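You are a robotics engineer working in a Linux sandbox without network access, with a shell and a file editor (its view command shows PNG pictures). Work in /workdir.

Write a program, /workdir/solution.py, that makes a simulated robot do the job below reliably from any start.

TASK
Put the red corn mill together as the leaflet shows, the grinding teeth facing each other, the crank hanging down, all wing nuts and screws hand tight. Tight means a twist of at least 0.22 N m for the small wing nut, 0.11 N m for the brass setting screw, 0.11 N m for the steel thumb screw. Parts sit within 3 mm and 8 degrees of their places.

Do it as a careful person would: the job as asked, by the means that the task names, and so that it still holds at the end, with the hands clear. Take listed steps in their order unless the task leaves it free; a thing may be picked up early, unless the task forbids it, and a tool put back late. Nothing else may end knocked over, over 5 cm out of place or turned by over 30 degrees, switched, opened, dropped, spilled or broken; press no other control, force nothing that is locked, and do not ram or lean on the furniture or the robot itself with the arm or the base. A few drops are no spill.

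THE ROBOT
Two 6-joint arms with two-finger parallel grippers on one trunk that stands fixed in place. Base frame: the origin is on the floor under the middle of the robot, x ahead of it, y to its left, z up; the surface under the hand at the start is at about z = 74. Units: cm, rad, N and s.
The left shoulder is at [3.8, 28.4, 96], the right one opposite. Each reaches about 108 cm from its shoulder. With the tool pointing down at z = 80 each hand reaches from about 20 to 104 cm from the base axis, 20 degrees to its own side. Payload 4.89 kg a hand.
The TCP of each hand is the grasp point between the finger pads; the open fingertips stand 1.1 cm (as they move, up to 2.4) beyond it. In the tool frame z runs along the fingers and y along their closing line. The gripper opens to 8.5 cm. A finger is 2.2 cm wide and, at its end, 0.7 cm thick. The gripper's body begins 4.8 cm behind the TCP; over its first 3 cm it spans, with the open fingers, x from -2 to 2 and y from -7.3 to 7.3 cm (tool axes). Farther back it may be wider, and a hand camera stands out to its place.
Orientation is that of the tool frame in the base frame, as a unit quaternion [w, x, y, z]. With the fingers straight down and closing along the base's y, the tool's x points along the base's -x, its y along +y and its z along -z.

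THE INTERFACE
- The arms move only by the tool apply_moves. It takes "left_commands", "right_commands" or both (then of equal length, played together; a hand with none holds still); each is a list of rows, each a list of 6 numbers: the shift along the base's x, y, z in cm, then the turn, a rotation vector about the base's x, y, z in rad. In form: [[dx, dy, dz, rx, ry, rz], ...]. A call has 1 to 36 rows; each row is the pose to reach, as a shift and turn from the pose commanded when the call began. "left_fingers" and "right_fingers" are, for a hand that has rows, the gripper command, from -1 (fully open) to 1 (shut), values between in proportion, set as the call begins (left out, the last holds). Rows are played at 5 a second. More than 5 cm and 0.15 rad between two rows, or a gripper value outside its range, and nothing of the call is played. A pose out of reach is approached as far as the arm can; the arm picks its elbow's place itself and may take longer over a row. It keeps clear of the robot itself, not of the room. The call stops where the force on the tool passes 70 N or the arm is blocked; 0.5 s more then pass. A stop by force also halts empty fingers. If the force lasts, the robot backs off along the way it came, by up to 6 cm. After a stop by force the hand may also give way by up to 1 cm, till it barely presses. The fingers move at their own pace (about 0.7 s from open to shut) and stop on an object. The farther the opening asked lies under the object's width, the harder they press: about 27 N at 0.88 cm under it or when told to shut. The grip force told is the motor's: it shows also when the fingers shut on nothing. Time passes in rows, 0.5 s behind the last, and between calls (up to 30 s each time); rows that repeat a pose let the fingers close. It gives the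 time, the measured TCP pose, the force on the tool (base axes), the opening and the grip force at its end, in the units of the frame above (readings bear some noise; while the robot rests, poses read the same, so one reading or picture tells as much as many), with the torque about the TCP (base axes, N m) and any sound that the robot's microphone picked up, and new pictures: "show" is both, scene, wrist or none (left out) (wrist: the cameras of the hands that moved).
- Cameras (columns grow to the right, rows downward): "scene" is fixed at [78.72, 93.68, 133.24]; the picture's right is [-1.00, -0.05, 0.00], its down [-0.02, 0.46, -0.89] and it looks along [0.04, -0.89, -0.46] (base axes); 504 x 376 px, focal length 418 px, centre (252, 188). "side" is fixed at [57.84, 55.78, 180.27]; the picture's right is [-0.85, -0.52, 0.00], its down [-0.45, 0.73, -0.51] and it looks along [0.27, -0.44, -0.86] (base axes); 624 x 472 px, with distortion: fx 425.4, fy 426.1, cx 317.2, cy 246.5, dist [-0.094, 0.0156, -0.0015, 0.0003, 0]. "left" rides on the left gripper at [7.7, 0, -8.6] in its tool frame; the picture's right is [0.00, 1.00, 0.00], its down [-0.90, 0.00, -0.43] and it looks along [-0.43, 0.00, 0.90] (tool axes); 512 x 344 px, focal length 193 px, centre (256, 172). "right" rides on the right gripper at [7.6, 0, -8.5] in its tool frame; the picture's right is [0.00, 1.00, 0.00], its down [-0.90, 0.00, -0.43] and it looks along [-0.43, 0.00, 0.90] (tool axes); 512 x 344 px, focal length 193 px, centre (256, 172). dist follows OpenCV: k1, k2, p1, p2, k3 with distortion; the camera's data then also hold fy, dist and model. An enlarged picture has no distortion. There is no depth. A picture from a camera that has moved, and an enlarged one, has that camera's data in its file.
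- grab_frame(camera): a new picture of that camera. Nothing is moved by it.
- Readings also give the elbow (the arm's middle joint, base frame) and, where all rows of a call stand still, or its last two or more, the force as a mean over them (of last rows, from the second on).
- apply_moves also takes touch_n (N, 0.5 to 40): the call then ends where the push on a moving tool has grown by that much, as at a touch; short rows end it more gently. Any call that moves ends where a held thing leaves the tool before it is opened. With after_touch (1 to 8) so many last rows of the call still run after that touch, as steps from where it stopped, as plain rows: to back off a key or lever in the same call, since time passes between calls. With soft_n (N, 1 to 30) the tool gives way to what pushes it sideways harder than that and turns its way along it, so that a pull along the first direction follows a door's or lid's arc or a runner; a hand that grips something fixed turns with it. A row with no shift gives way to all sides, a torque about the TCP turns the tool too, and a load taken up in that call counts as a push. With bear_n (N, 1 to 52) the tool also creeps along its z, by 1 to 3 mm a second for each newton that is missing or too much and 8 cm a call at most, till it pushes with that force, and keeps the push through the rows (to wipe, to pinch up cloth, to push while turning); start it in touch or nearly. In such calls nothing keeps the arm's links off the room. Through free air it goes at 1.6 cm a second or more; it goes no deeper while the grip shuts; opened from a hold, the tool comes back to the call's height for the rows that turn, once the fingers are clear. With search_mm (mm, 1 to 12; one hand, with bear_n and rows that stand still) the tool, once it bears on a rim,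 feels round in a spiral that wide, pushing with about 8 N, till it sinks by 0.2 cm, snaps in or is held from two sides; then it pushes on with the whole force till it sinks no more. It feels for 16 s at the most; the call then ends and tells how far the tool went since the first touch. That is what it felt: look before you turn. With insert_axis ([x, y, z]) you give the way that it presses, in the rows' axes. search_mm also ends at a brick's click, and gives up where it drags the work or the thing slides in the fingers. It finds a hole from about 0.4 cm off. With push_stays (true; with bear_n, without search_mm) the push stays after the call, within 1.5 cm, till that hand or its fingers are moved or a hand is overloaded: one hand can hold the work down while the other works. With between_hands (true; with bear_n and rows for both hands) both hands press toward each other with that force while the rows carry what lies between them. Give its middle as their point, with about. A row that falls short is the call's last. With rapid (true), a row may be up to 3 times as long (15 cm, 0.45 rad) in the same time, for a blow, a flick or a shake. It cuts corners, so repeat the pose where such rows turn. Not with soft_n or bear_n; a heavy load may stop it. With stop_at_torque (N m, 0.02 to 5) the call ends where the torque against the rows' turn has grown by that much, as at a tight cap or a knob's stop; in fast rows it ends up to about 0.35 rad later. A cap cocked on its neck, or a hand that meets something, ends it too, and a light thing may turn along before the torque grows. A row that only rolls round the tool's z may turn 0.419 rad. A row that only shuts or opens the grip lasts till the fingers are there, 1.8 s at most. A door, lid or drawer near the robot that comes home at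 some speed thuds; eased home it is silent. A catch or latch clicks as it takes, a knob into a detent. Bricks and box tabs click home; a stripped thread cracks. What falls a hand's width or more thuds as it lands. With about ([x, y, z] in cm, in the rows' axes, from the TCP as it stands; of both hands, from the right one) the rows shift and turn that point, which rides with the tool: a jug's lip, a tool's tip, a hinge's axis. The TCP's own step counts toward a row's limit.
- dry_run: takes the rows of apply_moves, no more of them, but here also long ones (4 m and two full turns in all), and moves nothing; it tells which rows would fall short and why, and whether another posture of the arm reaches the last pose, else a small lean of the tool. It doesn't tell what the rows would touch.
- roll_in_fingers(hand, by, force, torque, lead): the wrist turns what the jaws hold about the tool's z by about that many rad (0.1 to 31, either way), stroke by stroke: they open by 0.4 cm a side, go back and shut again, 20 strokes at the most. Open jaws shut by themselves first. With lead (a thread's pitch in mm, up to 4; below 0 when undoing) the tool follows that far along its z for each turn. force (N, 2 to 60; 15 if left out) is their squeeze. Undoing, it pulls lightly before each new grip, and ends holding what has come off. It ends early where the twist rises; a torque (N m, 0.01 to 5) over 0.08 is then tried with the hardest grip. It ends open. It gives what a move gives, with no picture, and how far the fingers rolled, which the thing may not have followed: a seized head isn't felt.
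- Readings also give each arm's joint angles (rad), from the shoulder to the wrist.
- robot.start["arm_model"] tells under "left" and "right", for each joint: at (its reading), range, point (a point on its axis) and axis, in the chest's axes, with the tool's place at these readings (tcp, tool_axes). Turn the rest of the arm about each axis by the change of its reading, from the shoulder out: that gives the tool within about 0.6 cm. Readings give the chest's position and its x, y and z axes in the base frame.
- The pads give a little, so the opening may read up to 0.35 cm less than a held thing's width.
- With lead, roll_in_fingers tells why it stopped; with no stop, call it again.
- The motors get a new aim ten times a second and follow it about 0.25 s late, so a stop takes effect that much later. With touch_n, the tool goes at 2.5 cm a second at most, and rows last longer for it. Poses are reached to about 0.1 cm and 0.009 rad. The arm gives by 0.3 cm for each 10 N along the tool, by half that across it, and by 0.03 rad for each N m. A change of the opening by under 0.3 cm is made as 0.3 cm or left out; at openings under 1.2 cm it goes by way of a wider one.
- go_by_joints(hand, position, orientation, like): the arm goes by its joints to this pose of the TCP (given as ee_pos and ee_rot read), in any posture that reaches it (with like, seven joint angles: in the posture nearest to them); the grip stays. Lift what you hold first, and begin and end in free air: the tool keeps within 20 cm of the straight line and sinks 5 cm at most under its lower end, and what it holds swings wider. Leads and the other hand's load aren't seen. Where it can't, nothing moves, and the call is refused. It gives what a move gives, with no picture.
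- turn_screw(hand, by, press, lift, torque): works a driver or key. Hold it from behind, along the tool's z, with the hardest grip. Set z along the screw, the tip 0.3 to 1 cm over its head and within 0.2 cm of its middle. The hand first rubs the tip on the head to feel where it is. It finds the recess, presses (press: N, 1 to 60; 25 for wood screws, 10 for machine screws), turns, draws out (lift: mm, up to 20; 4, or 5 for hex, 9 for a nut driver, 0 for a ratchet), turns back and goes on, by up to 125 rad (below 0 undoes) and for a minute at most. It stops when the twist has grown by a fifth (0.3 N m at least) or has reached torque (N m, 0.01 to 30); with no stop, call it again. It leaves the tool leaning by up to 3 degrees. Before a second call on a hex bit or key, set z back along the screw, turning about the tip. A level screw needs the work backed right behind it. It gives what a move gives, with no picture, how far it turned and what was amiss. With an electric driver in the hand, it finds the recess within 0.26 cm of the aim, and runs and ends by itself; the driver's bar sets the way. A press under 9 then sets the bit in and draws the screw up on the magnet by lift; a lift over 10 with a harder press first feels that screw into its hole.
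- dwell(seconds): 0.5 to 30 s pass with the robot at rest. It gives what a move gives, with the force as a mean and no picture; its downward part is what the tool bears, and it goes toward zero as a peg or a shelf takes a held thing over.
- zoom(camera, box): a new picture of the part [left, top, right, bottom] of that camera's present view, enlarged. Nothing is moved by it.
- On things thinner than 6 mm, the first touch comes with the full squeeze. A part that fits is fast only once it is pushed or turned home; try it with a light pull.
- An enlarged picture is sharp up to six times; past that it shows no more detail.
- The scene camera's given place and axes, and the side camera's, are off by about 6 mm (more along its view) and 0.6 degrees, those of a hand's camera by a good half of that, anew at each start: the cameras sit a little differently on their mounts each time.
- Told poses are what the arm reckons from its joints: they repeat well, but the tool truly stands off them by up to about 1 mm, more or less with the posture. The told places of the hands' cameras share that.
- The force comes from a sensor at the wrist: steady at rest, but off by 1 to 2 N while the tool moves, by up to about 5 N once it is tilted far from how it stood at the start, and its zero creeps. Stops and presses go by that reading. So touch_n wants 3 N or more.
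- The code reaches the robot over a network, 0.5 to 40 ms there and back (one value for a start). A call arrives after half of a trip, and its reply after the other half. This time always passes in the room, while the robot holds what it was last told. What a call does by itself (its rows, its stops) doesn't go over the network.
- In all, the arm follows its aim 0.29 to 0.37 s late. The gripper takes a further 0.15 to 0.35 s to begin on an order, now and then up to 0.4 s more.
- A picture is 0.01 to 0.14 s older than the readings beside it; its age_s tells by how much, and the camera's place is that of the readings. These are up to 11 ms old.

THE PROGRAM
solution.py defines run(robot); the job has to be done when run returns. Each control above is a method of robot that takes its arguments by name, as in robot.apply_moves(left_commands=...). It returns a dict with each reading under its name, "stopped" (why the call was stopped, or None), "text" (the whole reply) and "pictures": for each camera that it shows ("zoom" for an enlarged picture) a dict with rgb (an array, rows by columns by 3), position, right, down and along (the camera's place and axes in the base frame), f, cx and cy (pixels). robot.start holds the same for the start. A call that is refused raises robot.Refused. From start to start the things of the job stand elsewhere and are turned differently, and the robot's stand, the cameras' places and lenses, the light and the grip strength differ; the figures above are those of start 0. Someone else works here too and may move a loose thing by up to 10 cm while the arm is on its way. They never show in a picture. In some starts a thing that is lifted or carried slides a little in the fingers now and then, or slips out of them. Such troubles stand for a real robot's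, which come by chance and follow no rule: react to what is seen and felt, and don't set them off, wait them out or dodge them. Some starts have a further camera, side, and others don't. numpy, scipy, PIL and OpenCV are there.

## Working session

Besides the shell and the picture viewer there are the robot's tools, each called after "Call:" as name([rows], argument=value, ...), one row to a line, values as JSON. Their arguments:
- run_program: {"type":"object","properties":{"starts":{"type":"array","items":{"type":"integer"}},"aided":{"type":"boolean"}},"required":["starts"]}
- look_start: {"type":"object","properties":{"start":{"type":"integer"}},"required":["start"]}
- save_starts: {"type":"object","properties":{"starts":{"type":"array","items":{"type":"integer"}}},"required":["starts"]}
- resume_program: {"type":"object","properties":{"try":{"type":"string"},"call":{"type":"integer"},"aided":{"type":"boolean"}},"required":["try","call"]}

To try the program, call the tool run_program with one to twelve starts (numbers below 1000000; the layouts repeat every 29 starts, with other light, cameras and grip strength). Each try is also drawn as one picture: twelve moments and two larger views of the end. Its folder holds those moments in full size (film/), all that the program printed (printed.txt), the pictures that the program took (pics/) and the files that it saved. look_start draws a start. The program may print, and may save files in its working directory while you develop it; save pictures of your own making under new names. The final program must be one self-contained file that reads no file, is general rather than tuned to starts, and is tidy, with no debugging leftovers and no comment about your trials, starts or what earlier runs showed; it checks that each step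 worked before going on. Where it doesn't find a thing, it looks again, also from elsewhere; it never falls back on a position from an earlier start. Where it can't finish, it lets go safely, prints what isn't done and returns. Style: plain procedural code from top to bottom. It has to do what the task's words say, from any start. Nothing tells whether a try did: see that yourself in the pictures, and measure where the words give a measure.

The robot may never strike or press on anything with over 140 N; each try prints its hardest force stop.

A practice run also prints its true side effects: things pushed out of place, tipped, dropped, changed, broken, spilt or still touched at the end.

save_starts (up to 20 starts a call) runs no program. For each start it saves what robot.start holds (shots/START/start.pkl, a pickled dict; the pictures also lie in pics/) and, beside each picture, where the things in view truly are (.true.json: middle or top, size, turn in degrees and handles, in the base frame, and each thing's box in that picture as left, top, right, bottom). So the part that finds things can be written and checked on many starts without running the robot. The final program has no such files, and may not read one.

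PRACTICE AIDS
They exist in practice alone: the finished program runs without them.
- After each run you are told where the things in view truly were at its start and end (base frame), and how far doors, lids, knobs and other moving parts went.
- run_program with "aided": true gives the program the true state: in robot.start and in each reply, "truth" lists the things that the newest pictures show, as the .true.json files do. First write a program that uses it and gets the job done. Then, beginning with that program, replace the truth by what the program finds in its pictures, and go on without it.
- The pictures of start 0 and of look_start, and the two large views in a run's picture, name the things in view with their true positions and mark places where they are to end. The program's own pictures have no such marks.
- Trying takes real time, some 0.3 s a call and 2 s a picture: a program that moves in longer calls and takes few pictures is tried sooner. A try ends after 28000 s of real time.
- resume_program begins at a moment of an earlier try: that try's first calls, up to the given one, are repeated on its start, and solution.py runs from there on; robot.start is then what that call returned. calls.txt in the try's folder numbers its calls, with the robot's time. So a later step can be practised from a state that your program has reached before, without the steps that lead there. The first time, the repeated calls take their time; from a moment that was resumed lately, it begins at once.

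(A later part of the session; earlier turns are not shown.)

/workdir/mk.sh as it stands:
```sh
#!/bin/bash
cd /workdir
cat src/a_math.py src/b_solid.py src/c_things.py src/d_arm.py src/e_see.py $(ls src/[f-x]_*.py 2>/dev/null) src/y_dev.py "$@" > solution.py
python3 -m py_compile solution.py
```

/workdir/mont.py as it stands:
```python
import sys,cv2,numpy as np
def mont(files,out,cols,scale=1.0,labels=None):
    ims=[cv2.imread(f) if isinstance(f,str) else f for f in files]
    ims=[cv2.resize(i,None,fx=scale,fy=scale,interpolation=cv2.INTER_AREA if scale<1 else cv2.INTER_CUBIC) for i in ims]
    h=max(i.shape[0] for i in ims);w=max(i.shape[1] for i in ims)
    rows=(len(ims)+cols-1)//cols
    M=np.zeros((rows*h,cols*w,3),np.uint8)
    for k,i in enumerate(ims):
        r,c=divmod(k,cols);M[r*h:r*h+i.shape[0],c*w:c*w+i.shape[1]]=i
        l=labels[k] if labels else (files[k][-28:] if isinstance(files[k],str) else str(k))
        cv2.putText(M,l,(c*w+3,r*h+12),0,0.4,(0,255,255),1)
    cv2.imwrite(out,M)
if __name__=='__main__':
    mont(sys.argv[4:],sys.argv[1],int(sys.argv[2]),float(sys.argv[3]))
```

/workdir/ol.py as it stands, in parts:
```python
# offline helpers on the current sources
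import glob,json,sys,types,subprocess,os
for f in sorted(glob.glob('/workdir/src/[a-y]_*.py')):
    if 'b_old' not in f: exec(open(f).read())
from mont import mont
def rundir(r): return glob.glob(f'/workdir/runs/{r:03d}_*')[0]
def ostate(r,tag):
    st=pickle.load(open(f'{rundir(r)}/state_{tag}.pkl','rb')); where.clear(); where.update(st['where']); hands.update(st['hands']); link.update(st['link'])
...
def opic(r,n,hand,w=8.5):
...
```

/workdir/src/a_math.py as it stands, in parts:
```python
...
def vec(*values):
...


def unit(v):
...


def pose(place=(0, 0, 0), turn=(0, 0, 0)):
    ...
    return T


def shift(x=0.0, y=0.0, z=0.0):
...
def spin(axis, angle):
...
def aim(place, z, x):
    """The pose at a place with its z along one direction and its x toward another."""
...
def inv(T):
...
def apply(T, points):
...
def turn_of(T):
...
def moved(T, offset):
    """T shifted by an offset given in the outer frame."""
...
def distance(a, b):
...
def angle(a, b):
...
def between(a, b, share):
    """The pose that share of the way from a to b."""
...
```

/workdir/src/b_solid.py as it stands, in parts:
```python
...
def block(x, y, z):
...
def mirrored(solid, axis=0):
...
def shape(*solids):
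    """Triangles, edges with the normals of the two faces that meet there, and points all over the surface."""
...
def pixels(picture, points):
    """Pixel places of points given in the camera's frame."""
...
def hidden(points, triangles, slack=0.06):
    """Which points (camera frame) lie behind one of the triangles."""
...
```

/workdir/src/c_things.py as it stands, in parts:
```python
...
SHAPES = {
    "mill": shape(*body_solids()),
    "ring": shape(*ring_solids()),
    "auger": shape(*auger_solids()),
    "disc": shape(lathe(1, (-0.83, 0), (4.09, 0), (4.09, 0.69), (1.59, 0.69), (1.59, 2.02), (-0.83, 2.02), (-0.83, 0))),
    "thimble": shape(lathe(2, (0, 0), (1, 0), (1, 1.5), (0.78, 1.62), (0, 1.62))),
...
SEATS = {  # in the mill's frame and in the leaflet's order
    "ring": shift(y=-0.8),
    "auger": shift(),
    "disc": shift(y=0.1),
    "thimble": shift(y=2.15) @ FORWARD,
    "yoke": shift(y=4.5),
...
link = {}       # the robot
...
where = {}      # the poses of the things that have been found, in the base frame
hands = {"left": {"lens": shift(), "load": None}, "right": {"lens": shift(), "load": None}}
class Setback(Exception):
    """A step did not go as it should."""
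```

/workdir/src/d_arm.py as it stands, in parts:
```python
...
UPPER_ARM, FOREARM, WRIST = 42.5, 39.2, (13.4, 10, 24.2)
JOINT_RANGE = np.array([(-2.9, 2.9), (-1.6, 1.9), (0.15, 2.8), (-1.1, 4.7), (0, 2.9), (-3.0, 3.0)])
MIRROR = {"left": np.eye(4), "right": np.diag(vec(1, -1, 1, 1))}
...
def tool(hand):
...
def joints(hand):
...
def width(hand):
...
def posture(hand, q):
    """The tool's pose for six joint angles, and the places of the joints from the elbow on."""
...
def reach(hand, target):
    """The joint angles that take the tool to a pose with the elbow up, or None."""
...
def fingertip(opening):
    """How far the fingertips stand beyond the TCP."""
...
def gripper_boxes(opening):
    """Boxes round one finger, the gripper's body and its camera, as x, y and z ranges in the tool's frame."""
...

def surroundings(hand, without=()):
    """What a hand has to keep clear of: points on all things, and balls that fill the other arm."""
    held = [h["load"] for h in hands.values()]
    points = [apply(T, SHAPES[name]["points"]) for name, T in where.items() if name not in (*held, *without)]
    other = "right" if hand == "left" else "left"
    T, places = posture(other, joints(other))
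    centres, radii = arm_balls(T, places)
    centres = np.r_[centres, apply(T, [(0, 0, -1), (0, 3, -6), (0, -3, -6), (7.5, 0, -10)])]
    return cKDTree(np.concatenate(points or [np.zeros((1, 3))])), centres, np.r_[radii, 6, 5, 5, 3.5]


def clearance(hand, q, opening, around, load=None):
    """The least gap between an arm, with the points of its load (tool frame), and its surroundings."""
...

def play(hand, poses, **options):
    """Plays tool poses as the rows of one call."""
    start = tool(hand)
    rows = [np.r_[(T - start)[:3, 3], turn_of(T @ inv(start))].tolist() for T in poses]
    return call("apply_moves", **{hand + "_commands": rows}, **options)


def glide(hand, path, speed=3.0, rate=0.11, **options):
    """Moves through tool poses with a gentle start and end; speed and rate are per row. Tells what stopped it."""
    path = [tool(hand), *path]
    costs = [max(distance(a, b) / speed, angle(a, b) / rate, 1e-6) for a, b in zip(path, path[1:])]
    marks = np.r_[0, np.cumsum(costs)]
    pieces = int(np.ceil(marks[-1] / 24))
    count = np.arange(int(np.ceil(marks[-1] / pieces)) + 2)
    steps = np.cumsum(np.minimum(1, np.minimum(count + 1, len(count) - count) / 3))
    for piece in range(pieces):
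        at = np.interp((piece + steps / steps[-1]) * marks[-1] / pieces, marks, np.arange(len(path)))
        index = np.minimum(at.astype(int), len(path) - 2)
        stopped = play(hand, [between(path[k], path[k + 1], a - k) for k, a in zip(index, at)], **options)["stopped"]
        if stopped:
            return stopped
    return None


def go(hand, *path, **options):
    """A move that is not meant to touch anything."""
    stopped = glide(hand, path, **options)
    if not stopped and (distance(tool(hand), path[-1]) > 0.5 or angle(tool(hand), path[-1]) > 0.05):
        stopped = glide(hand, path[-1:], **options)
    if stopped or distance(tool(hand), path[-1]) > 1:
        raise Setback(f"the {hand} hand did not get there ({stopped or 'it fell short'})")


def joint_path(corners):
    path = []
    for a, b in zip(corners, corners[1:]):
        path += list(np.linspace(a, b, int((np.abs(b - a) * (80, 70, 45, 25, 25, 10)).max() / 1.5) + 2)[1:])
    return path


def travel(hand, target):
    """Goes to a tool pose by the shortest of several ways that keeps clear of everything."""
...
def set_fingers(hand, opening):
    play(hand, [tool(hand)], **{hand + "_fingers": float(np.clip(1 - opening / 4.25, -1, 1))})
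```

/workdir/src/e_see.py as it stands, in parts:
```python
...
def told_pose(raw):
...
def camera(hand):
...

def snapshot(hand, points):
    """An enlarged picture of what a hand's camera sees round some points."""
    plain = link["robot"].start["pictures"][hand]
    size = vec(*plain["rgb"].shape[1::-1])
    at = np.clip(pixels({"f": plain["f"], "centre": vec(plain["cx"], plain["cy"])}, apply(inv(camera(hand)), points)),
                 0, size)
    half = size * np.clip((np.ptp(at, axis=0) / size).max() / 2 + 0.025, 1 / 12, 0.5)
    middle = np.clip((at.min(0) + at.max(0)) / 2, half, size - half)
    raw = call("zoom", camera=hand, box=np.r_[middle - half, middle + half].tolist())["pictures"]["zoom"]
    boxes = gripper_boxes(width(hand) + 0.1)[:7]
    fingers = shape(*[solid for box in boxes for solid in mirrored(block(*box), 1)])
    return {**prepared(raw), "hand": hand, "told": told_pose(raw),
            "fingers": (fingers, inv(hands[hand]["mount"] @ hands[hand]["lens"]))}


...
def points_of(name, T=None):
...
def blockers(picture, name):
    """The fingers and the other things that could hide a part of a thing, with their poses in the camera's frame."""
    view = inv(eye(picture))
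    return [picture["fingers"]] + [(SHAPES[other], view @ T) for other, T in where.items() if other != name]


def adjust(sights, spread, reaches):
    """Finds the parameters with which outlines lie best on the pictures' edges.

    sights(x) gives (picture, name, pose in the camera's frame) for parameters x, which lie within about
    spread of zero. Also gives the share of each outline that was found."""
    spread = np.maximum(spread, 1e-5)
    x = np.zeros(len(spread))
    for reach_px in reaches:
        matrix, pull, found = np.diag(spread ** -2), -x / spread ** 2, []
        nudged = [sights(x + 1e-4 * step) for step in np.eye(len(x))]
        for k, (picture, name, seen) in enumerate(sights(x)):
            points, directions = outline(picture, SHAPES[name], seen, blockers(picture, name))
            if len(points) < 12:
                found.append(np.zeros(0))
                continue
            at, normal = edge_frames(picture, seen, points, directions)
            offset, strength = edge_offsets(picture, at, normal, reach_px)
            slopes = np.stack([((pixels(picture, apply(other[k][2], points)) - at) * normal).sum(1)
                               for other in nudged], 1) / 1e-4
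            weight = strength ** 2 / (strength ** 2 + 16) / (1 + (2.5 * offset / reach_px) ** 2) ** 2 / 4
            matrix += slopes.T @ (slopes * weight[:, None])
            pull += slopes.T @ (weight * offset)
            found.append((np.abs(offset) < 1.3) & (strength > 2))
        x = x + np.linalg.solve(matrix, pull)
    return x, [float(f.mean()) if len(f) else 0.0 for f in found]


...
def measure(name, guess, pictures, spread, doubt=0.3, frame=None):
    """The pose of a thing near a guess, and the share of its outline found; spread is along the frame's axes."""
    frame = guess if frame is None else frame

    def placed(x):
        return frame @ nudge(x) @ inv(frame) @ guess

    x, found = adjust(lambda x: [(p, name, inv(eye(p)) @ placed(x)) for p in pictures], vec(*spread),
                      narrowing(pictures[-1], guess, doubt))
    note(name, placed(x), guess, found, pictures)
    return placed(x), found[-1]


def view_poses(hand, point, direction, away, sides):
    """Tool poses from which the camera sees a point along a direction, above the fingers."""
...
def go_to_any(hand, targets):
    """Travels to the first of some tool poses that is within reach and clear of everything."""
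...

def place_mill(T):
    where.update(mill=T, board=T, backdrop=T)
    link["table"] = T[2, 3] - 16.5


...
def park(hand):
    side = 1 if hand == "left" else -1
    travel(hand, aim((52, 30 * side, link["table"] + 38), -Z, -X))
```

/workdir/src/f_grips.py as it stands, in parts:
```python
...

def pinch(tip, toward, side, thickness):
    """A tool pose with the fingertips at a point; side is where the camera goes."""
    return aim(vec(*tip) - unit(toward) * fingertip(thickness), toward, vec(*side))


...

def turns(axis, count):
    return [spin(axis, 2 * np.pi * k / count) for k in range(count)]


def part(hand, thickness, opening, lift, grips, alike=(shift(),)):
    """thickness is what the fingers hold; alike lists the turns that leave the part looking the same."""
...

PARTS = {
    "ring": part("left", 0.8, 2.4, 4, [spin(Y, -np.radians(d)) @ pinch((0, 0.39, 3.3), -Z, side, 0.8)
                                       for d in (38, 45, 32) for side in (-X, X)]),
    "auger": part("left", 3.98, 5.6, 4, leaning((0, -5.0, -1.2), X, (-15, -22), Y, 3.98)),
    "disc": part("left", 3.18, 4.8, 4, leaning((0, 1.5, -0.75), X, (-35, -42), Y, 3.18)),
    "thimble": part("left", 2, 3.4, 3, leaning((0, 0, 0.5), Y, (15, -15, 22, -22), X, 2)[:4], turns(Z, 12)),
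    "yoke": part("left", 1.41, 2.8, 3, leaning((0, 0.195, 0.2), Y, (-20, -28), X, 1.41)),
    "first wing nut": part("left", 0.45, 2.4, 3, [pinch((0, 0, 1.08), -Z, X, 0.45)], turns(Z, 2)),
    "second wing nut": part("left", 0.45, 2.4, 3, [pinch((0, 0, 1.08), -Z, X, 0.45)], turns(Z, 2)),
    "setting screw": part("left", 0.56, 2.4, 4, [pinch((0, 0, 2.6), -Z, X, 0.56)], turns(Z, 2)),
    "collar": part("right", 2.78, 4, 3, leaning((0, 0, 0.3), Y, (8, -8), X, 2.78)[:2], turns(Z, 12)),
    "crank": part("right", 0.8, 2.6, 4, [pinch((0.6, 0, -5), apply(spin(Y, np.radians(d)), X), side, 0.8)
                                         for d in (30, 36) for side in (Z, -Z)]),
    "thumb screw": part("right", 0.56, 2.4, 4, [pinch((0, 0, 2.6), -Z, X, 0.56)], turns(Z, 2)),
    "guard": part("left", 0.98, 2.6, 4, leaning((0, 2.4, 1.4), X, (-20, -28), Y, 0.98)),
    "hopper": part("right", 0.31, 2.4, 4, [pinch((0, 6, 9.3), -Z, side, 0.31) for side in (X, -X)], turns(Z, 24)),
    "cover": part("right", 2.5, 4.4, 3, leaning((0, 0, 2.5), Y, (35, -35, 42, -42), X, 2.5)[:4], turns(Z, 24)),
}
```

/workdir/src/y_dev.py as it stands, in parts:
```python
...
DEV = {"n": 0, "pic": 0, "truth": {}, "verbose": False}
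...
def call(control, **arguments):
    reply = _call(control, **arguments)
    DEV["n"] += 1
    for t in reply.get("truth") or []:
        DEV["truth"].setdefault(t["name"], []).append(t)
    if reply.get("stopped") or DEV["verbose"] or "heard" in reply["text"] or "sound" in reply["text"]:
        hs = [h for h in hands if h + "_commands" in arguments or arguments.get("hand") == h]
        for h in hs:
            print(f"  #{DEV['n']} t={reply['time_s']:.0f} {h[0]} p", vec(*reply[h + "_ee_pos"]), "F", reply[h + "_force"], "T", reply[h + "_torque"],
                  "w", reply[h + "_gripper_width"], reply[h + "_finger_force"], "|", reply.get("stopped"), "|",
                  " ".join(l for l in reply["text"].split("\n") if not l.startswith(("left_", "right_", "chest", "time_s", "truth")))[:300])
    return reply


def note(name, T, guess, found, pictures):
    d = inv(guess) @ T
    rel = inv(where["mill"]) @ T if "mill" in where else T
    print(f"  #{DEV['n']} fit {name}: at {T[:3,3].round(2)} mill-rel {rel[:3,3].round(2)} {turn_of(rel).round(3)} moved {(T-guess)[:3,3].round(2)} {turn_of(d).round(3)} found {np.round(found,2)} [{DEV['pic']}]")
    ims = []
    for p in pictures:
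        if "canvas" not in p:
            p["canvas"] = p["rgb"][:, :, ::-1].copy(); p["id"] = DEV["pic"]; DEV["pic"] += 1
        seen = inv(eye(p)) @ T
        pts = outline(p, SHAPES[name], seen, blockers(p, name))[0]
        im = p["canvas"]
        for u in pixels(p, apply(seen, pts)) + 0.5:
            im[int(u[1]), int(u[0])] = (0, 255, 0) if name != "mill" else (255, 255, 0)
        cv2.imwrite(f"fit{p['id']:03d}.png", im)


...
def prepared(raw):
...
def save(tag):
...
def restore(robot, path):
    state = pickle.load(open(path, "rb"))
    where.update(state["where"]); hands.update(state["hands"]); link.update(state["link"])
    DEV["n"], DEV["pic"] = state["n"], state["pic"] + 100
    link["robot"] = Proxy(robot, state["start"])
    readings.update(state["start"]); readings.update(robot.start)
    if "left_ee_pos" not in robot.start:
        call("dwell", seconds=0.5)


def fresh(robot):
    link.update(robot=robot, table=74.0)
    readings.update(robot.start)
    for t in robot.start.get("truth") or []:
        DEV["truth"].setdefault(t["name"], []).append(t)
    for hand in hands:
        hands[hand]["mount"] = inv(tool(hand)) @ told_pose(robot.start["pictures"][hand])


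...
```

```bash
cd /workdir; cat > src/g_handle.py <<'E'
# ---------------------------------------------------------------- taking, carrying and putting on

def comfort(hand, target, opening, around):
    """How well a tool pose suits: room round the hand, an elbow that is not stretched, a wrist that is not straight."""
    q = reach(hand, target)
    if q is None:
        return -np.inf
    gap = clearance(hand, q, opening, around)
    return min(gap, 0.2) * 10 + min(gap, 1) + min(q[2], 0.8) + 2 * min(q[4], 0.2) - max(abs(q[5]) - 2.5, 0)


def back(T, way):
    return T @ shift(z=-way)


def best_grasp(name):
    """The tool pose that suits best for taking a part, and the turn of the part that it counts on."""
    info = PARTS[name]
    hand, around = info["hand"], surroundings(info["hand"], [name])
    options = []
    for rank, grip in enumerate(info["grips"]):
        for alike in info["alike"]:
            T = where[name] @ alike @ grip
            score = min(comfort(hand, back(T, way), info["opening"], around) for way in (0, 2, 5))
            options.append((score - 0.1 * rank, rank, T, alike))
    score, rank, T, alike = max(options, key=lambda option: option[0])
    print(f"  grasp {name}: rank {rank} score {score:.2f}")
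    if score < 0.5:
        raise Setback(f"there is no room to take the {name}")
    return T, alike


def take(name):
    info = PARTS[name]
    hand = info["hand"]
    set_fingers(hand, info["opening"])
    grasp, alike = best_grasp(name)
    travel(hand, back(grasp, 5))
    grip = inv(where[name]) @ grasp
    spread = (0.3, 0.3, 0.04, 0.01, 0.01, 0.05)
    where[name], found = measure(name, where[name], [snapshot(hand, points_of(name))], spread, 0.5,
                                 pose(where[name][:3, 3]))
    grasp = where[name] @ grip
    go(hand, back(grasp, 2.5), grasp, speed=1.2)
    set_fingers(hand, 0)
    if abs(width(hand) - info["thickness"]) > 0.45:
        raise Setback(f"the {name} is not between the fingers")
    hands[hand].update(load=name, grip=inv(tool(hand)) @ where[name] @ alike)
    go(hand, moved(tool(hand), info["lift"] * Z), speed=1)


def held(hand):
    name = hands[hand]["load"]
    where[name] = tool(hand) @ hands[hand]["grip"]
    return where[name]


def check_grip(hand, seat=None, doubt=0.5):
    """Measures how the load sits in the fingers, and where the mill is as seen from this hand."""
    name = hands[hand]["load"]
    held(hand)
    body = points_of("mill")
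    picture = snapshot(hand, np.r_[points_of(name), body[np.linalg.norm(body - seat[:3, 3], axis=1) < 4.5]])
    where[name], found = measure(name, held(hand), [picture], (0.3, 0.08, 0.3, 0.02, 0.08, 0.02), doubt,
                                 tool(hand) @ shift(z=1.5))
    hands[hand]["grip"] = inv(tool(hand)) @ where[name]
    return measure("mill", where["mill"], [picture], (0.06, 0.06, 0.06, 0.002, 0.002, 0.002), 0.2, seat)[0]


def line_up(name, out, standoff):
    """Brings the held part before its seat. Gives the tool's pose with the part seated."""
    info = PARTS[name]
    hand = info["hand"]
    out = where["mill"][:3, :3] @ out
    around = surroundings(hand)
    seat = max((SEATS[name] @ alike for alike in info["alike"]), key=lambda seat: min(
        comfort(hand, moved(where["mill"] @ seat @ inv(hands[hand]["grip"]), out * way), width(hand), around)
        for way in (1, standoff)))
    travel(hand, moved(where["mill"] @ seat @ inv(hands[hand]["grip"]), out * (standoff + 1.5)))
    for doubt in (0.6, 0.2):
        mill = check_grip(hand, where["mill"] @ seat, doubt)
        home = mill @ seat @ inv(hands[hand]["grip"])
        go(hand, moved(home, out * standoff), speed=1)
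    return home


def short_of(hand, home, out):
    return float((tool(hand) - home)[:3, 3] @ out)


def let_go(hand, opening, way=5):
    held(hand)
    set_fingers(hand, opening)
    hands[hand]["load"] = None
    go(hand, back(tool(hand), way), speed=1.5)


E
cat > x1.py <<'E'
def run(robot):
    restore(robot, '/workdir/runs/007_start0/state_cal.pkl')
    DEV["verbose"] = True
    take("ring")
    home = line_up("ring", Y, 1.6)
    save("ring_up")
    for way in (1.0, 0.7, 0.4, 0.15, -0.1, -0.3):
        s = glide("left", [moved(home, Y * way)], speed=0.2, touch_n=10)
        print(way, short_of("left", home, Y), (tool("left") - home)[:3, 3])
        if s: break
    call("dwell", seconds=1)
    let_go("left", 1.6)
    p = snapshot("left", points_of("ring"))
    measure("ring", where["ring"], [p], (.2, .2, .2, .05, .05, .05))
    save("ring")
E
./mk.sh x1.py
```

```text
(no output)
```

Call:
resume_program(try="007_start0", call=21, aided=true)

```text
start 0: the program ran to its end; ended at 85 s after 22 calls; force stops 0; side effects: none; picture: runs/008_start0/film.png
truly, at the start (base frame, cm): notched grinding ring middle [80.5, 34.9, 79.0], turned 90.0 degrees; feed auger middle [70.2, 27.4, 77.8], turned 0.0 degrees; hubbed grinding disc middle [80.5, 28.6, 79.1], turned 90.0 degrees; brass thrust thimble middle [78.0, -6.7, 75.8], turned -76.0 degrees; bridge yoke middle [84.0, 20.2, 76.1], turned 91.0 degrees; brass shaft collar middle [74.9, -12.8, 75.4], turned -56.0 degrees; mill crank middle [73.2, -27.7, 75.4], turned -76.0 degrees; arched plate guard middle [70.5, 5.0, 77.6], turned -90.0 degrees; funnel hopper middle [69.1, -45.0, 79.4], turned -95.0 degrees; wooden hopper cover middle [101.1, -34.1, 76.0], turned -60.0 degrees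; small wing nut middle [87.0, 27.2, 75.9], turned -93.0 degrees; small wing nut middle [90.9, 31.3, 75.9], turned -108.0 degrees; brass setting screw middle [91.5, 24.2, 77.2], turned -90.0 degrees; steel thumb screw middle [70.5, -14.5, 77.2], turned -90.0 degrees
truly, at the end (base frame, cm): notched grinding ring middle [85.5, 0.0, 90.4], turned 89.0 degrees; feed auger middle [70.2, 27.4, 77.8], turned 0.0 degrees; hubbed grinding disc middle [80.5, 28.6, 79.1], turned 90.0 degrees; brass thrust thimble middle [78.0, -6.7, 75.8], turned -76.0 degrees; bridge yoke middle [84.0, 20.2, 76.1], turned 91.0 degrees; brass shaft collar middle [74.9, -12.8, 75.4], turned -56.0 degrees; mill crank middle [73.2, -27.7, 75.4], turned -76.0 degrees; arched plate guard middle [70.5, 5.0, 77.6], turned -90.0 degrees; funnel hopper middle [69.1, -45.0, 79.4], turned -95.0 degrees; wooden hopper cover middle [101.1, -34.1, 76.0], turned -60.0 degrees; small wing nut middle [87.0, 27.2, 75.9], turned -93.0 degrees; small wing nut middle [90.9, 31.3, 75.9], turned -108.0 degrees; brass setting screw middle [91.5, 24.2, 77.2], turned -90.0 degrees; steel thumb screw middle [70.5, -14.5, 77.2], turned -90.0 degrees
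8 26.5 | None | left joints allow a turn about the tool's z of: [3.316, -2.618]
  #31 fit ring: at [85.63  1.1  90.57] mill-rel [0.13 0.77 0.07] [-0.005 -0.012  0.007] moved [ 0.1  -0.    0.01] [ 0.002 -0.011  0.005] found [0.93] [110]
  #31 fit mill: at [85.58  0.27 90.62] mill-rel [ 0.07 -0.07  0.12] [-0.002 -0.001  0.   ] moved [ 0.07 -0.07  0.12] [-0.002 -0.001  0.   ] found [0.77] [111]
  #32 t=69 l p [81.97  1.57 95.11] F [0.2, 0.3, -1.5] T [-0.04, 0.1, -0.02] w 0.8 26.5 | None | left joints allow a turn about the tool's z of: [3.316, -2.618]
== saved ring_up at call 32 t=68.6 cpu=2
  #33 t=70 l p [81.97  0.91 95.11] F [0.5, 0.1, -1.2] T [-0.03, 0.14, -0.01] w 0.8 26.2 | None | left joints allow a turn about the tool's z of: [3.316, -2.618]
1.0 0.978722399848164 [ 0.011  0.979 -0.007]
  #34 t=72 l p [81.94  0.7  95.17] F [0.1, 2.9, -0.3] T [0.03, 0.16, 0.1] w 0.8 27.0 | None | left joints allow a turn about the tool's z of: [3.316, -2.618]
0.7 0.7687223998481639 [-0.019  0.769  0.053]
  #35 t=73 l p [82.07  0.4  95.16] F [2.1, 3.7, -0.8] T [0.15, 0.03, 0.21] w 0.84 26.6 | None | left joints allow a turn about the tool's z of: [3.316, -2.618]
0.4 0.468722399848164 [0.111 0.469 0.043]
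  #36 t=75 l p [82.07  0.22 95.15] F [7.1, 6.7, 0.4] T [0.18, -0.17, 0.32] w 0.84 27.0 | None | left joints allow a turn about the tool's z of: [3.316, -2.618]
0.15 0.28872239984816395 [0.111 0.289 0.033]
  #37 t=76 l p [82.01 -0.19 95.08] F [7.6, 7.5, 0.1] T [0.19, -0.1, 0.31] w 0.91 26.7 | None | left joints allow a turn about the tool's z of: [3.316, -2.618]
-0.1 -0.12127760015183603 [ 0.051 -0.121 -0.037]
  #38 t=78 l p [82.   -0.18 95.08] F [9.5, 11.3, 0.3] T [0.26, -0.09, 0.32] w 0.91 27.0 | None | left joints allow a turn about the tool's z of: [3.316, -2.618]
-0.3 -0.11127760015183602 [ 0.041 -0.111 -0.037]
  #40 t=82 l p [82.02 -0.17 95.13] F [0.4, 0.1, 0.4] T [-0.04, 0.07, 0.0] w 1.61 0.0 | None | left joints allow a turn about the tool's z of: [3.316, -2.618]
  #41 t=84 l p [78.69 -0.58 99.13] F [0.9, -0.1, 0.4] T [-0.01, 0.13, 0.0] w 1.61 0.1 | None | left joints allow a turn about the tool's z of: [3.316, -2.618]
  #42 t=85 l p [79.09 -0.09 99.13] F [0.4, -0.2, 0.4] T [0.0, 0.07, 0.01] w 1.57 0.1 | None | left joints allow a turn about the tool's z of: [3.316, -2.618]
  #43 fit ring: at [85.51 -0.45 90.55] mill-rel [ 0.   -0.79  0.04] [-0.004  0.001  0.007] moved [-0.1   0.21 -0.04] [0.002 0.001 0.009] found [0.93] [111]
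== saved ring at call 43 t=84.7 cpu=2
```

```bash
cd /workdir; head -20 runs/008_start0/printed.txt | cut -c1-220; python3 mont.py v/a.png 4 0.8 runs/008_start0/fit1*.png
```

```text
  #22 t=52 l p [ 51.98  29.93 111.63] F [0.0, 0.1, -0.3] T [-0.02, -0.01, 0.0] w 2.45 0.1 | None | left joints allow a turn about the tool's z of: [2.967, -2.967]
  grasp ring: rank 0 score 4.20
  #23 t=55 l p [73.88 34.91 87.59] F [0.6, 0.0, 0.4] T [-0.04, 0.08, 0.01] w 2.45 0.0 | None | left joints allow a turn about the tool's z of: [2.967, -3.142]
  #24 fit ring: at [80.67 34.49 79.04] mill-rel [ -4.87  34.16 -11.42] [-0.001 -0.001  0.003] moved [ 0.17 -0.01 -0.01] [-0.003 -0.     0.002] found [0.86] [108]
  #25 t=57 l p [77.15 34.87 83.49] F [0.4, 0.2, 0.3] T [-0.05, 0.06, 0.0] w 2.45 0.1 | None | left joints allow a turn about the tool's z of: [2.967, -3.142]
  #26 t=58 l p [77.14 34.86 83.49] F [0.3, -0.1, 0.4] T [-0.08, 0.08, 0.0] w 0.8 27.2 | None | left joints allow a turn about the tool's z of: [2.967, -3.142]
  #27 t=60 l p [77.17 34.89 87.5 ] F [0.5, -0.1, -1.6] T [-0.01, 0.09, -0.01] w 0.8 26.8 | None | left joints allow a turn about the tool's z of: [2.967, -3.142]
  #28 t=65 l p [81.99  2.99 95.  ] F [0.4, -0.2, -1.0] T [-0.01, 0.15, 0.03] w 0.8 27.0 | None | left joints allow a turn about the tool's z of: [3.316, -2.618]
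  #29 fit ring: at [85.67  2.6  90.62] mill-rel [0.16 2.26 0.11] [ 0.004 -0.024  0.003] moved [ 0.13 -0.03  0.05] [ 0.003 -0.019 -0.001] found [0.91] [109]
  #29 fit mill: at [85.55  0.31 90.62] mill-rel [ 0.04 -0.03  0.11] [-0.002 -0.002  0.001] moved [ 0.04 -0.03  0.11] [-0.002 -0.002  0.001] found [0.81] [110]
  #30 t=67 l p [81.96  1.55 95.02] F [0.3, 0.1, -1.8] T [-0.03, 0.08, 0.0] w 0.8 26.5 | None | left joints allow a turn about the tool's z of: [3.316, -2.618]
  #31 fit ring: at [85.63  1.1  90.57] mill-rel [0.13 0.77 0.07] [-0.005 -0.012  0.007] moved [ 0.1  -0.    0.01] [ 0.002 -0.011  0.005] found [0.93] [110]
  #31 fit mill: at [85.58  0.27 90.62] mill-rel [ 0.07 -0.07  0.12] [-0.002 -0.001  0.   ] moved [ 0.07 -0.07  0.12] [-0.002 -0.001  0.   ] found [0.77] [111]
  #32 t=69 l p [81.97  1.57 95.11] F [0.2, 0.3, -1.5] T [-0.04, 0.1, -0.02] w 0.8 26.5 | None | left joints allow a turn about the tool's z of: [3.316, -2.618]
== saved ring_up at call 32 t=68.6 cpu=2
  #33 t=70 l p [81.97  0.91 95.11] F [0.5, 0.1, -1.2] T [-0.03, 0.14, -0.01] w 0.8 26.2 | None | left joints allow a turn about the tool's z of: [3.316, -2.618]
1.0 0.978722399848164 [ 0.011  0.979 -0.007]
  #34 t=72 l p [81.94  0.7  95.17] F [0.1, 2.9, -0.3] T [0.03, 0.16, 0.1] w 0.8 27.0 | None | left joints allow a turn about the tool's z of: [3.316, -2.618]
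0.7 0.7687223998481639 [-0.019  0.769  0.053]
  #35 t=73 l p [82.07  0.4  95.16] F [2.1, 3.7, -0.8] T [0.15, 0.03, 0.21] w 0.84 26.6 | None | left joints allow a turn about the tool's z of: [3.316, -2.618]
```

View /workdir/v/a.png

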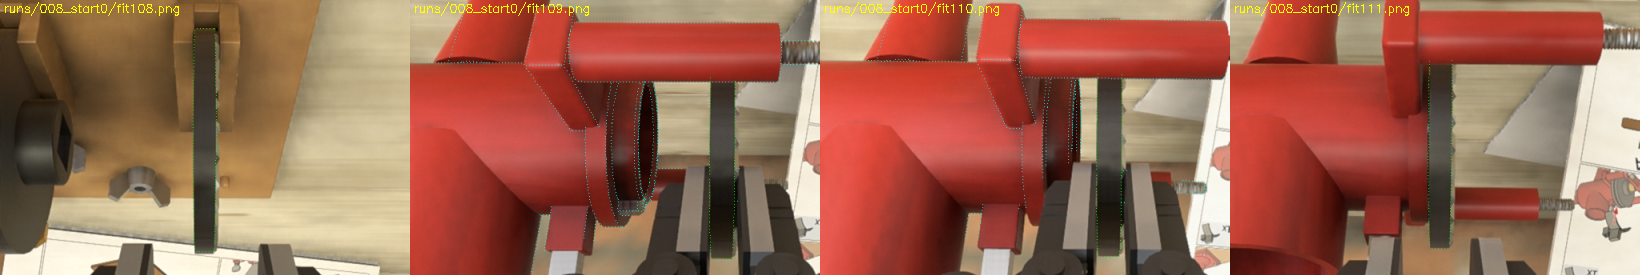

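```bash
cd /workdir; grep -rh -i "short" runs/00[2-6]*/printed.txt | cut -c1-400 | head -3; python3 - <<'E'
s=open('src/d_arm.py').read()
s=s.replace("(0, 2.9), (-3.0, 3.0)])","(0, 2.9), (-2.93, 2.93)])")
a=s.index('def play(hand'); b=s.index('def joint_path')
s=s[:a]+'''def play(hand, poses, **options):
    """Plays tool poses as the rows of one call, and keeps track of the pose that is commanded."""
    start = hands[hand]["goal"]
    rows = [np.r_[(T - start)[:3, 3], turn_of(T @ inv(start))].tolist() for T in poses]
    reply = call("apply_moves", **{hand + "_commands": rows}, **options)
    yielded = reply["stopped"] or "bear_n" in options or "soft_n" in options
    hands[hand]["goal"] = tool(hand) if yielded else poses[-1]
    return reply["stopped"]


def glide(hand, path, speed=3.0, rate=0.11, **options):
    """Moves through tool poses with a gentle start and end; speed and rate are per row. Tells what stopped it."""
    path = [hands[hand]["goal"], *path]
    costs = [max(distance(a, b) / speed, angle(a, b) / rate, 1e-6) for a, b in zip(path, path[1:])]
    marks = np.r_[0, np.cumsum(costs)]
    pieces = int(np.ceil(marks[-1] / 24))
    count = np.arange(int(np.ceil(marks[-1] / pieces)) + 2)
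    steps = np.cumsum(np.minimum(1, np.minimum(count + 1, len(count) - count) / 3))
    for piece in range(pieces):
        at = np.interp((piece + steps / steps[-1]) * marks[-1] / pieces, marks, np.arange(len(path)))
        index = np.minimum(at.astype(int), len(path) - 2)
        stopped = play(hand, [between(path[k], path[k + 1], a - k) for k, a in zip(index, at)], **options)
        if stopped:
            return stopped
    return None


def go(hand, *path, **options):
    """A move that is not meant to touch anything."""
    stopped = glide(hand, path, **options)
    if not stopped and (distance(tool(hand), path[-1]) > 0.4 or angle(tool(hand), path[-1]) > 0.04):
        print("  again", hand, (tool(hand) - path[-1])[:3, 3], angle(tool(hand), path[-1]))
        call("dwell", seconds=0.5)
        hands[hand]["goal"] = tool(hand)
        stopped = glide(hand, path[-1:], **options)
    if stopped or distance(tool(hand), path[-1]) > 1:
        hands[hand]["goal"] = tool(hand)
        raise Setback(f"the {hand} hand did not get there ({stopped or 'it fell short'})")


'''+s[b:]
s=s.replace('play(hand, [tool(hand)], **{hand + "_fingers"','play(hand, [hands[hand]["goal"]], **{hand + "_fingers"')
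s=s.replace('''def surroundings(hand''','''def other(hand):
    return "right" if hand == "left" else "left"


def surroundings(hand''').replace('''    other = "right" if hand == "left" else "left"
    T, places = posture(other, joints(other))''','''    T, places = posture(other(hand), joints(other(hand)))''')
open('src/d_arm.py','w').write(s)

s=open('src/e_see.py').read()
s=s.replace('''    boxes = gripper_boxes(width(hand) + 0.1)[:7]
    fingers = shape(*[solid for box in boxes for solid in mirrored(block(*box), 1)])
    return {**prepared(raw), "hand": hand, "told": told_pose(raw),
            "fingers": (fingers, inv(hands[hand]["mount"] @ hands[hand]["lens"]))}
''','''    grippers = [(gripper_shape(h, 7 if h == hand else 10), inv(camera(hand)) @ tool(h)) for h in hands]
    return {**prepared(raw), "hand": hand, "told": told_pose(raw), "grippers": grippers}
''')
s=s.replace('''def snapshot(hand''','''def gripper_shape(hand, boxes):
    return shape(*[solid for box in gripper_boxes(width(hand) + 0.1)[:boxes] for solid in mirrored(block(*box), 1)])


def snapshot(hand''')
s=s.replace('''[picture["fingers"]] + [(SHAPES[other], view @ T) for other, T in where.items() if other != name]''','''picture["grippers"] + [(SHAPES[thing], view @ T) for thing, T in where.items() if thing != name]''')
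s=s.replace('''np.stack([((pixels(picture, apply(other[k][2], points)) - at) * normal).sum(1)
                               for other in nudged], 1)''','''np.stack([((pixels(picture, apply(sight[k][2], points)) - at) * normal).sum(1)
                               for sight in nudged], 1)''')
s=s.replace("return placed(x), found[-1]","return placed(x), found")
s=s.replace('''def place_mill(T):''','''def unhidden(name, place):
    """The share of a thing that no other thing hides from a place."""
    others = [apply(T, SHAPES[thing]["triangles"]) for thing, T in where.items() if thing != name]
    view = inv(aim(place, where[name][:3, 3] - place, X + Y))
    points = points_of(name)
    return 1 - hidden(apply(view, points[::len(points) // 40 + 1]), apply(view, np.concatenate(others)), 0.3).mean()


def look_at(hand, name, across=None):
    """A picture of a thing from where it shows well, if possible across another line of sight."""
    points = points_of(name)
    middle = points.mean(0)
    away = 15 + np.linalg.norm(points - middle, axis=1).max()
    options = []
    for azimuth in np.arange(12) * np.pi / 6:
        for slope in (0.8, 1.8):
            direction = unit((np.cos(azimuth), np.sin(azimuth), -slope))
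            score = 2 * unhidden(name, middle - direction * away) + 0.2 * direction[0]
            options.append((score - (0 if across is None else (direction @ across) ** 2), direction))
    options.sort(key=lambda option: -option[0])
    go_to_any(hand, (T for _, direction in options for T in view_poses(hand, middle, direction, away, [-Z, Z])))
    return snapshot(hand, points)


def place_mill(T):''')
s=s.replace('''    travel(hand, aim((52, 30 * side, link["table"] + 38), -Z, -X))''','''    target = aim((52, 30 * side, link["table"] + 38), -Z, -X)
    if distance(tool(hand), target) > 1:
        travel(hand, target)''')
open('src/e_see.py','w').write(s)

s=open('src/g_handle.py').read()
a=s.index('def take(name)')
s=s[:a]+'''def take(name):
    info = PARTS[name]
    hand = info["hand"]
    park(other(hand))
    set_fingers(hand, info["opening"])
    grasp, alike = best_grasp(name)
    grip = inv(where[name]) @ grasp
    pictures = [look_at(hand, name, unit(where[name][:3, 3] - (back(grasp, 5) @ hands[hand]["mount"])[:3, 3]))]
    spread = (0.3, 0.3, 0.05, 0.01, 0.01, 0.05)
    where[name], found = measure(name, where[name], pictures, spread, 0.5, pose(where[name][:3, 3]))
    travel(hand, back(where[name] @ grip, 5))
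    pictures.append(snapshot(hand, points_of(name)))
    where[name], found = measure(name, where[name], pictures, spread, 0.3, pose(where[name][:3, 3]))
    grasp = where[name] @ grip
    go(hand, back(grasp, 2.5), grasp, speed=1.2)
    set_fingers(hand, 0)
    if abs(width(hand) - info["thickness"]) > 0.45:
        raise Setback(f"the {name} is not between the fingers")
    hands[hand].update(load=name, grip=inv(tool(hand)) @ where[name] @ alike)
    go(hand, moved(grasp, info["lift"] * Z), speed=1)


def held(hand):
    name = hands[hand]["load"]
    where[name] = tool(hand) @ hands[hand]["grip"]
    return where[name]


def watch(hand, name):
    """Takes the free hand to where its camera looks at a part's seat."""
    seat = (where["mill"] @ SEATS[name])[:3, 3]
    side = 1 if hand == "right" else -1
    go_to_any(hand, (T for direction in ((0.15, 0.35, -1), (0.4, 0.45, -1), (0.7, 0.6, -1)) for away in (25, 29)
                     for T in view_poses(hand, seat + 2 * side * Y, vec(*direction) * (1, side, 1), away,
                                         [-side * Y, -X, X])))


def registered(hand, name):
    """A picture of a part at the mill, with the camera's pose corrected by how the mill shows in it."""
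    seat = where["mill"] @ SEATS[name]
    body = points_of("mill")
    gaps = np.linalg.norm(body - seat[:3, 3], axis=1)
    picture = snapshot(hand, np.r_[points_of(name), body[gaps < gaps.min() + 3.5]])
    mill, found = measure("mill", where["mill"], [picture], (0.06, 0.06, 0.06, 0.001, 0.001, 0.001), 0.25, seat)
    picture["told"] = where["mill"] @ inv(mill) @ picture["told"]
    return picture


def check_grip(hand, doubt):
    """Measures with both cameras where the load truly is."""
    name = hands[hand]["load"]
    held(hand)
    pictures = [registered(other(hand), name), registered(hand, name)]
    where[name], found = measure(name, where[name], pictures, (0.3, 0.15, 0.3, 0.02, 0.08, 0.02), doubt,
                                 tool(hand) @ shift(z=1.5))
    hands[hand]["grip"] = inv(tool(hand)) @ where[name]


def line_up(name, out, standoff):
    """Brings the held part before its seat. Gives the tool's pose with the part seated."""
    info = PARTS[name]
    hand = info["hand"]
    out = where["mill"][:3, :3] @ out
    around = surroundings(hand)
    seat = max((where["mill"] @ SEATS[name] @ alike for alike in info["alike"]), key=lambda seat: min(
        comfort(hand, moved(seat @ inv(hands[hand]["grip"]), out * way), width(hand), around) for way in (1, standoff)))
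    travel(hand, moved(seat @ inv(hands[hand]["grip"]), out * (standoff + 1)))
    watch(other(hand), name)
    for doubt in (0.6, 0.2):
        check_grip(hand, doubt)
        home = seat @ inv(where[name]) @ hands[hand]["goal"]
        go(hand, moved(home, out * standoff), speed=1)
    return home


def short_of(hand, home, out):
    return float((tool(hand) - home)[:3, 3] @ out)


def let_go(hand, opening, way=5):
    held(hand)
    set_fingers(hand, opening)
    hands[hand]["load"] = None
    go(hand, back(tool(hand), way), speed=1.5)


'''
open('src/g_handle.py','w').write(s)
s=open('src/y_dev.py').read()
s=s.replace('''        hands[hand]["mount"] =''','''        hands[hand]["goal"] = tool(hand)
        hands[hand]["mount"] =''')
s=s.replace('''("left_", "right_", "chest",''','''("left_", "right_", "left joints allow", "right joints allow", "chest",''')
s=s.replace('''        call("dwell", seconds=0.5)
''','''        call("dwell", seconds=0.5)
    for h in hands: hands[h].setdefault("goal", tool(h))
''')
s=s.replace('''print(f"  #{DEV['n']} fit {name}: at {T[:3,3].round(2)} mill-rel {rel[:3,3].round(2)} {turn_of(rel).round(3)} moved {(T-guess)[:3,3].round(2)} {turn_of(d).round(3)} found {np.round(found,2)} [{DEV['pic']}]")''','''if name in SEATS and distance(rel, SEATS[name]) < 22 and T[2, 3] > 84: tag = f"off seat {(rel - SEATS[name])[:3,3].round(2)} {turn_of(rel @ inv(SEATS[name])).round(3)}"
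    else: tag = "" if name == "mill" and distance(T, guess) < 0.2 and len(pictures) == 1 else f"at {T[:3,3].round(2)}"
    print(f"  #{DEV['n']} fit {name} {tag} moved {(T-guess)[:3,3].round(2)} {angle(T, guess):.3f} found {np.round(found,2)} [{pictures[-1].get('id', DEV['pic'])}]")''')
open('src/y_dev.py','w').write(s)
s=open('ol.py').read()
s=s.replace('"fingers": (fingers, inv(hands[hand]["mount"] @ hands[hand]["lens"]))','"grippers": [(fingers, inv(hands[hand]["mount"] @ hands[hand]["lens"]))]')
open('ol.py','w').write(s)
E
cat > x1.py <<'E'
def run(robot):
    restore(robot, '/workdir/runs/007_start0/state_cal.pkl')
    take("ring")
    home = line_up("ring", Y, 1.3)
    save("ring_up")
    DEV["verbose"] = True
    for way in (0.7, 0.4, 0.1, -0.2):
        s = glide("left", [moved(home, Y * way)], speed=0.2, touch_n=10)
        print(way, (tool("left") - home)[:3, 3])
        if s: break
    play("left", [hands["left"]["goal"]] * 8, bear_n=10, insert_axis=[0, -1, 0], soft_n=2)
    print((tool("left") - home)[:3, 3], turn_of(tool("left") @ inv(home)))
    let_go("left", 1.6)
    measure("ring", where["ring"], [registered(h, "ring") for h in hands], (.2, .2, .2, .05, .05, .05))
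    save("ring")
E
./mk.sh x1.py
```

```text
(no output)
```

Call:
resume_program(try="007_start0", call=21, aided=true)

```text
start 0: the program ran to its end; ended at 95 s after 25 calls; force stops 0; side effects: none; picture: runs/009_start0/film.png
truly, at the start (base frame, cm): notched grinding ring middle [80.5, 34.9, 79.0], turned 90.0 degrees; feed auger middle [70.2, 27.4, 77.8], turned 0.0 degrees; hubbed grinding disc middle [80.5, 28.6, 79.1], turned 90.0 degrees; brass thrust thimble middle [78.0, -6.7, 75.8], turned -76.0 degrees; bridge yoke middle [84.0, 20.2, 76.1], turned 91.0 degrees; brass shaft collar middle [74.9, -12.8, 75.4], turned -56.0 degrees; mill crank middle [73.2, -27.7, 75.4], turned -76.0 degrees; arched plate guard middle [70.5, 5.0, 77.6], turned -90.0 degrees; funnel hopper middle [69.1, -45.0, 79.4], turned -95.0 degrees; wooden hopper cover middle [101.1, -34.1, 76.0], turned -60.0 degrees; small wing nut middle [87.0, 27.2, 75.9], turned -93.0 degrees; small wing nut middle [90.9, 31.3, 75.9], turned -108.0 degrees; brass setting screw middle [91.5, 24.2, 77.2], turned -90.0 degrees; steel thumb screw middle [70.5, -14.5, 77.2], turned -90.0 degrees
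truly, at the end (base frame, cm): notched grinding ring middle [85.5, -0.1, 90.4], turned 0.0 degrees; feed auger middle [70.2, 27.4, 77.8], turned 0.0 degrees; hubbed grinding disc middle [80.5, 28.6, 79.1], turned 90.0 degrees; brass thrust thimble middle [78.0, -6.7, 75.8], turned -76.0 degrees; bridge yoke middle [84.0, 20.2, 76.1], turned 91.0 degrees; brass shaft collar middle [74.9, -12.8, 75.4], turned -56.0 degrees; mill crank middle [73.2, -27.7, 75.4], turned -76.0 degrees; arched plate guard middle [70.5, 5.0, 77.6], turned -90.0 degrees; funnel hopper middle [69.1, -45.0, 79.4], turned -95.0 degrees; wooden hopper cover middle [101.1, -34.1, 76.0], turned -60.0 degrees; small wing nut middle [87.0, 27.2, 75.9], turned -93.0 degrees; small wing nut middle [90.9, 31.3, 75.9], turned -108.0 degrees; brass setting screw middle [91.5, 24.2, 77.2], turned -90.0 degrees; steel thumb screw middle [70.5, -14.5, 77.2], turned -90.0 degrees
  grasp ring: rank 0 score 4.20
  #24 fit ring at [80.5  34.42 79.07] moved [-0.   -0.08  0.02] 0.002 found [0.83] [108]
  #26 fit ring at [80.52 34.45 79.17] moved [0.02 0.04 0.11] 0.008 found [0.82 0.86] [109]
  #32 fit mill  moved [-0.04 -0.06 -0.  ] 0.000 found [0.71] [110]
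  #33 fit mill  moved [ 0.08 -0.05  0.09] 0.000 found [0.64] [111]
  #33 fit ring off seat [-0.01  2.47 -0.1 ] [ 0.007  0.011 -0.004] moved [-0.04  0.11 -0.11] 0.008 found [0.9  0.82] [111]
  #35 fit mill  moved [-0.04 -0.06  0.01] 0.000 found [0.69] [112]
  #36 fit mill  moved [ 0.07 -0.07  0.11] 0.001 found [0.73] [113]
  #36 fit ring off seat [-0.    1.29 -0.09] [ 0.002 -0.002 -0.004] moved [ 0.04  0.03 -0.11] 0.006 found [0.88 0.81] [113]
== saved ring_up at call 37 t=82.4 cpu=5
  #38 t=84 l p [81.94  0.63 95.25] F [0.6, -0.2, -1.3] T [0.0, 0.15, 0.02] w 0.8 26.5 | None | 
0.7 [-0.004  0.748 -0.01 ]
  #39 t=86 l p [81.99  0.31 95.3 ] F [0.6, 0.1, -1.4] T [-0.02, 0.15, -0.01] w 0.8 26.5 | None | 
0.4 [0.046 0.428 0.04 ]
  #40 t=87 l p [81.96 -0.   95.26] F [0.5, 0.2, -1.2] T [-0.03, 0.16, 0.0] w 0.8 26.9 | None | 
0.1 [ 0.016  0.118 -0.   ]
  #41 t=89 l p [82.   -0.12 95.27] F [1.9, 4.9, -1.5] T [0.1, 0.18, -0.01] w 0.8 27.1 | None | 
-0.2 [ 0.056 -0.002  0.01 ]
  #42 t=91 l p [82.01 -0.14 95.27] F [0.4, 9.2, -0.8] T [0.14, 0.15, 0.06] w 0.8 26.8 | None | 
[ 0.066 -0.022  0.01 ] [0.009 0.005 0.004]
  #43 t=93 l p [82.   -0.13 95.31] F [0.8, 0.2, 0.3] T [-0.03, 0.11, -0.02] w 1.57 0.0 | None | 
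  #44 t=94 l p [78.88 -0.54 99.28] F [0.9, 0.1, 0.2] T [-0.02, 0.13, -0.04] w 1.57 0.0 | None | 
  #45 fit mill  moved [ 0.05 -0.05  0.14] 0.001 found [0.79] [114]
  #46 fit mill  moved [-0.04 -0.07  0.02] 0.000 found [0.68] [115]
  #46 fit ring off seat [-0.01  0.02 -0.11] [0.001 0.    0.005] moved [-0.06  0.   -0.07] 0.006 found [0.96 0.96] [115]
== saved ring at call 46 t=94.4 cpu=6
```

```bash
cd /workdir; python3 - <<'E'
s=open('src/f_grips.py').read()
a=s.index('def pinch'); b=s.index('def turns')
s=s[:a]+'''def pinch(point, depth, toward, side, thickness):
    """A tool pose with the fingertips at a depth beyond a point; side is where the camera goes."""
    return aim(vec(*point) + unit(toward) * (depth - fingertip(thickness)), toward, side)


def leaning(point, depth, axis, degrees, sides, thickness):
    """Grips from above that lean about an axis."""
    return [pinch(point, depth, apply(spin(axis, np.radians(d)), -Z), side, thickness) for d in degrees for side in sides]


'''+s[b:]
a=s.index('PARTS = {')
s=s[:a]+'''PARTS = {
    "ring": part("left", 0.8, 2.4, 4, leaning((0, 0.39, 0), -3.3, Y, (-38, -45, -32), (-X, X), 0.8)),
    "auger": part("left", 3.98, 5.6, 4, leaning((0, -4.86, 0), 1.2, X, (-15, -22), (Y,), 3.98)),
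    "disc": part("left", 3.18, 4.8, 4, leaning((0, 2.05, 0), 0.9, X, (-35, -42), (Y,), 3.18)),
    "thimble": part("left", 2, 3.4, 3, leaning((0, 0, 0.5), 0, Y, (15, -15, 22, -22), (X,), 2), turns(Z, 12)),
    "yoke": part("left", 1.41, 2.8, 3, leaning((0, 0.195, 0), -0.2, Y, (-20, -28), (-X, X), 1.41)),
    "first wing nut": part("left", 0.45, 2.4, 3, [pinch((0, 0, 1.08), 0, -Z, X, 0.45)], turns(Z, 2)),
    "second wing nut": part("left", 0.45, 2.4, 3, [pinch((0, 0, 1.08), 0, -Z, X, 0.45)], turns(Z, 2)),
    "setting screw": part("left", 0.56, 2.4, 4, [pinch((0, 0, 2.6), 0, -Z, X, 0.56)], turns(Z, 2)),
    "collar": part("right", 2.78, 4, 3, leaning((0, 0, 0.3), 0, Y, (8, -8), (X,), 2.78), turns(Z, 12)),
    "crank": part("right", 0.8, 2.6, 4, leaning((0, 0, -5), 0.7, Y, (-60, -66), (-Z,), 0.8)),
    "thumb screw": part("right", 0.56, 2.4, 4, [pinch((0, 0, 2.6), 0, -Z, X, 0.56)], turns(Z, 2)),
    "guard": part("left", 0.98, 2.6, 4, leaning((0, 2.4, 1.4), 0, X, (-20, -28), (Y,), 0.98)),
    "hopper": part("right", 0.31, 2.4, 4, leaning((0, 6, 9.3), 0, X, (0,), (X, -X), 0.31), turns(Z, 24)),
    "cover": part("right", 2.5, 4.4, 3, leaning((0, 0, 2.5), 0, Y, (35, -35, 42, -42), (X,), 2.5), turns(Z, 24)),
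}


'''
open('src/f_grips.py','w').write(s)
s=open('src/g_handle.py').read()
s=s.replace('''    held(hand)
    set_fingers(hand, opening)
''','''    held(hand)
    glide(hand, [tool(hand)])
    set_fingers(hand, opening)
''')
open('src/g_handle.py','w').write(s)
E
cat > x1.py <<'E'
def run(robot):
    restore(robot, '/workdir/runs/009_start0/state_ring.pkl')
    hands["left"]["goal"] = tool("left")
    take("auger")
    home = line_up("auger", Y, 18.3)
    go("left", moved(home, 12 * Y), speed=1)
    check_grip("left", 0.2)
    home = where["mill"] @ inv(where["auger"]) @ hands["left"]["goal"]
    go("left", moved(home, 11.5 * Y), speed=1)
    save("auger_up")
    DEV["verbose"] = True
    for way in (10.6, 10, 9, 8, 7, 6.6):
        s = glide("left", [moved(home, Y * way)], speed=0.4, touch_n=15)
        print(way, (tool("left") - home)[:3, 3])
        if s: break
    check_grip("left", 0.2)
    let_go("left", 5.4)
    where["auger"] = measure("auger", where["auger"], [registered(h, "auger") for h in hands], (.2, .2, .2, .05, .05, .05))[0]
    save("auger_in")
E
./mk.sh x1.py
```

```text
(no output)
```

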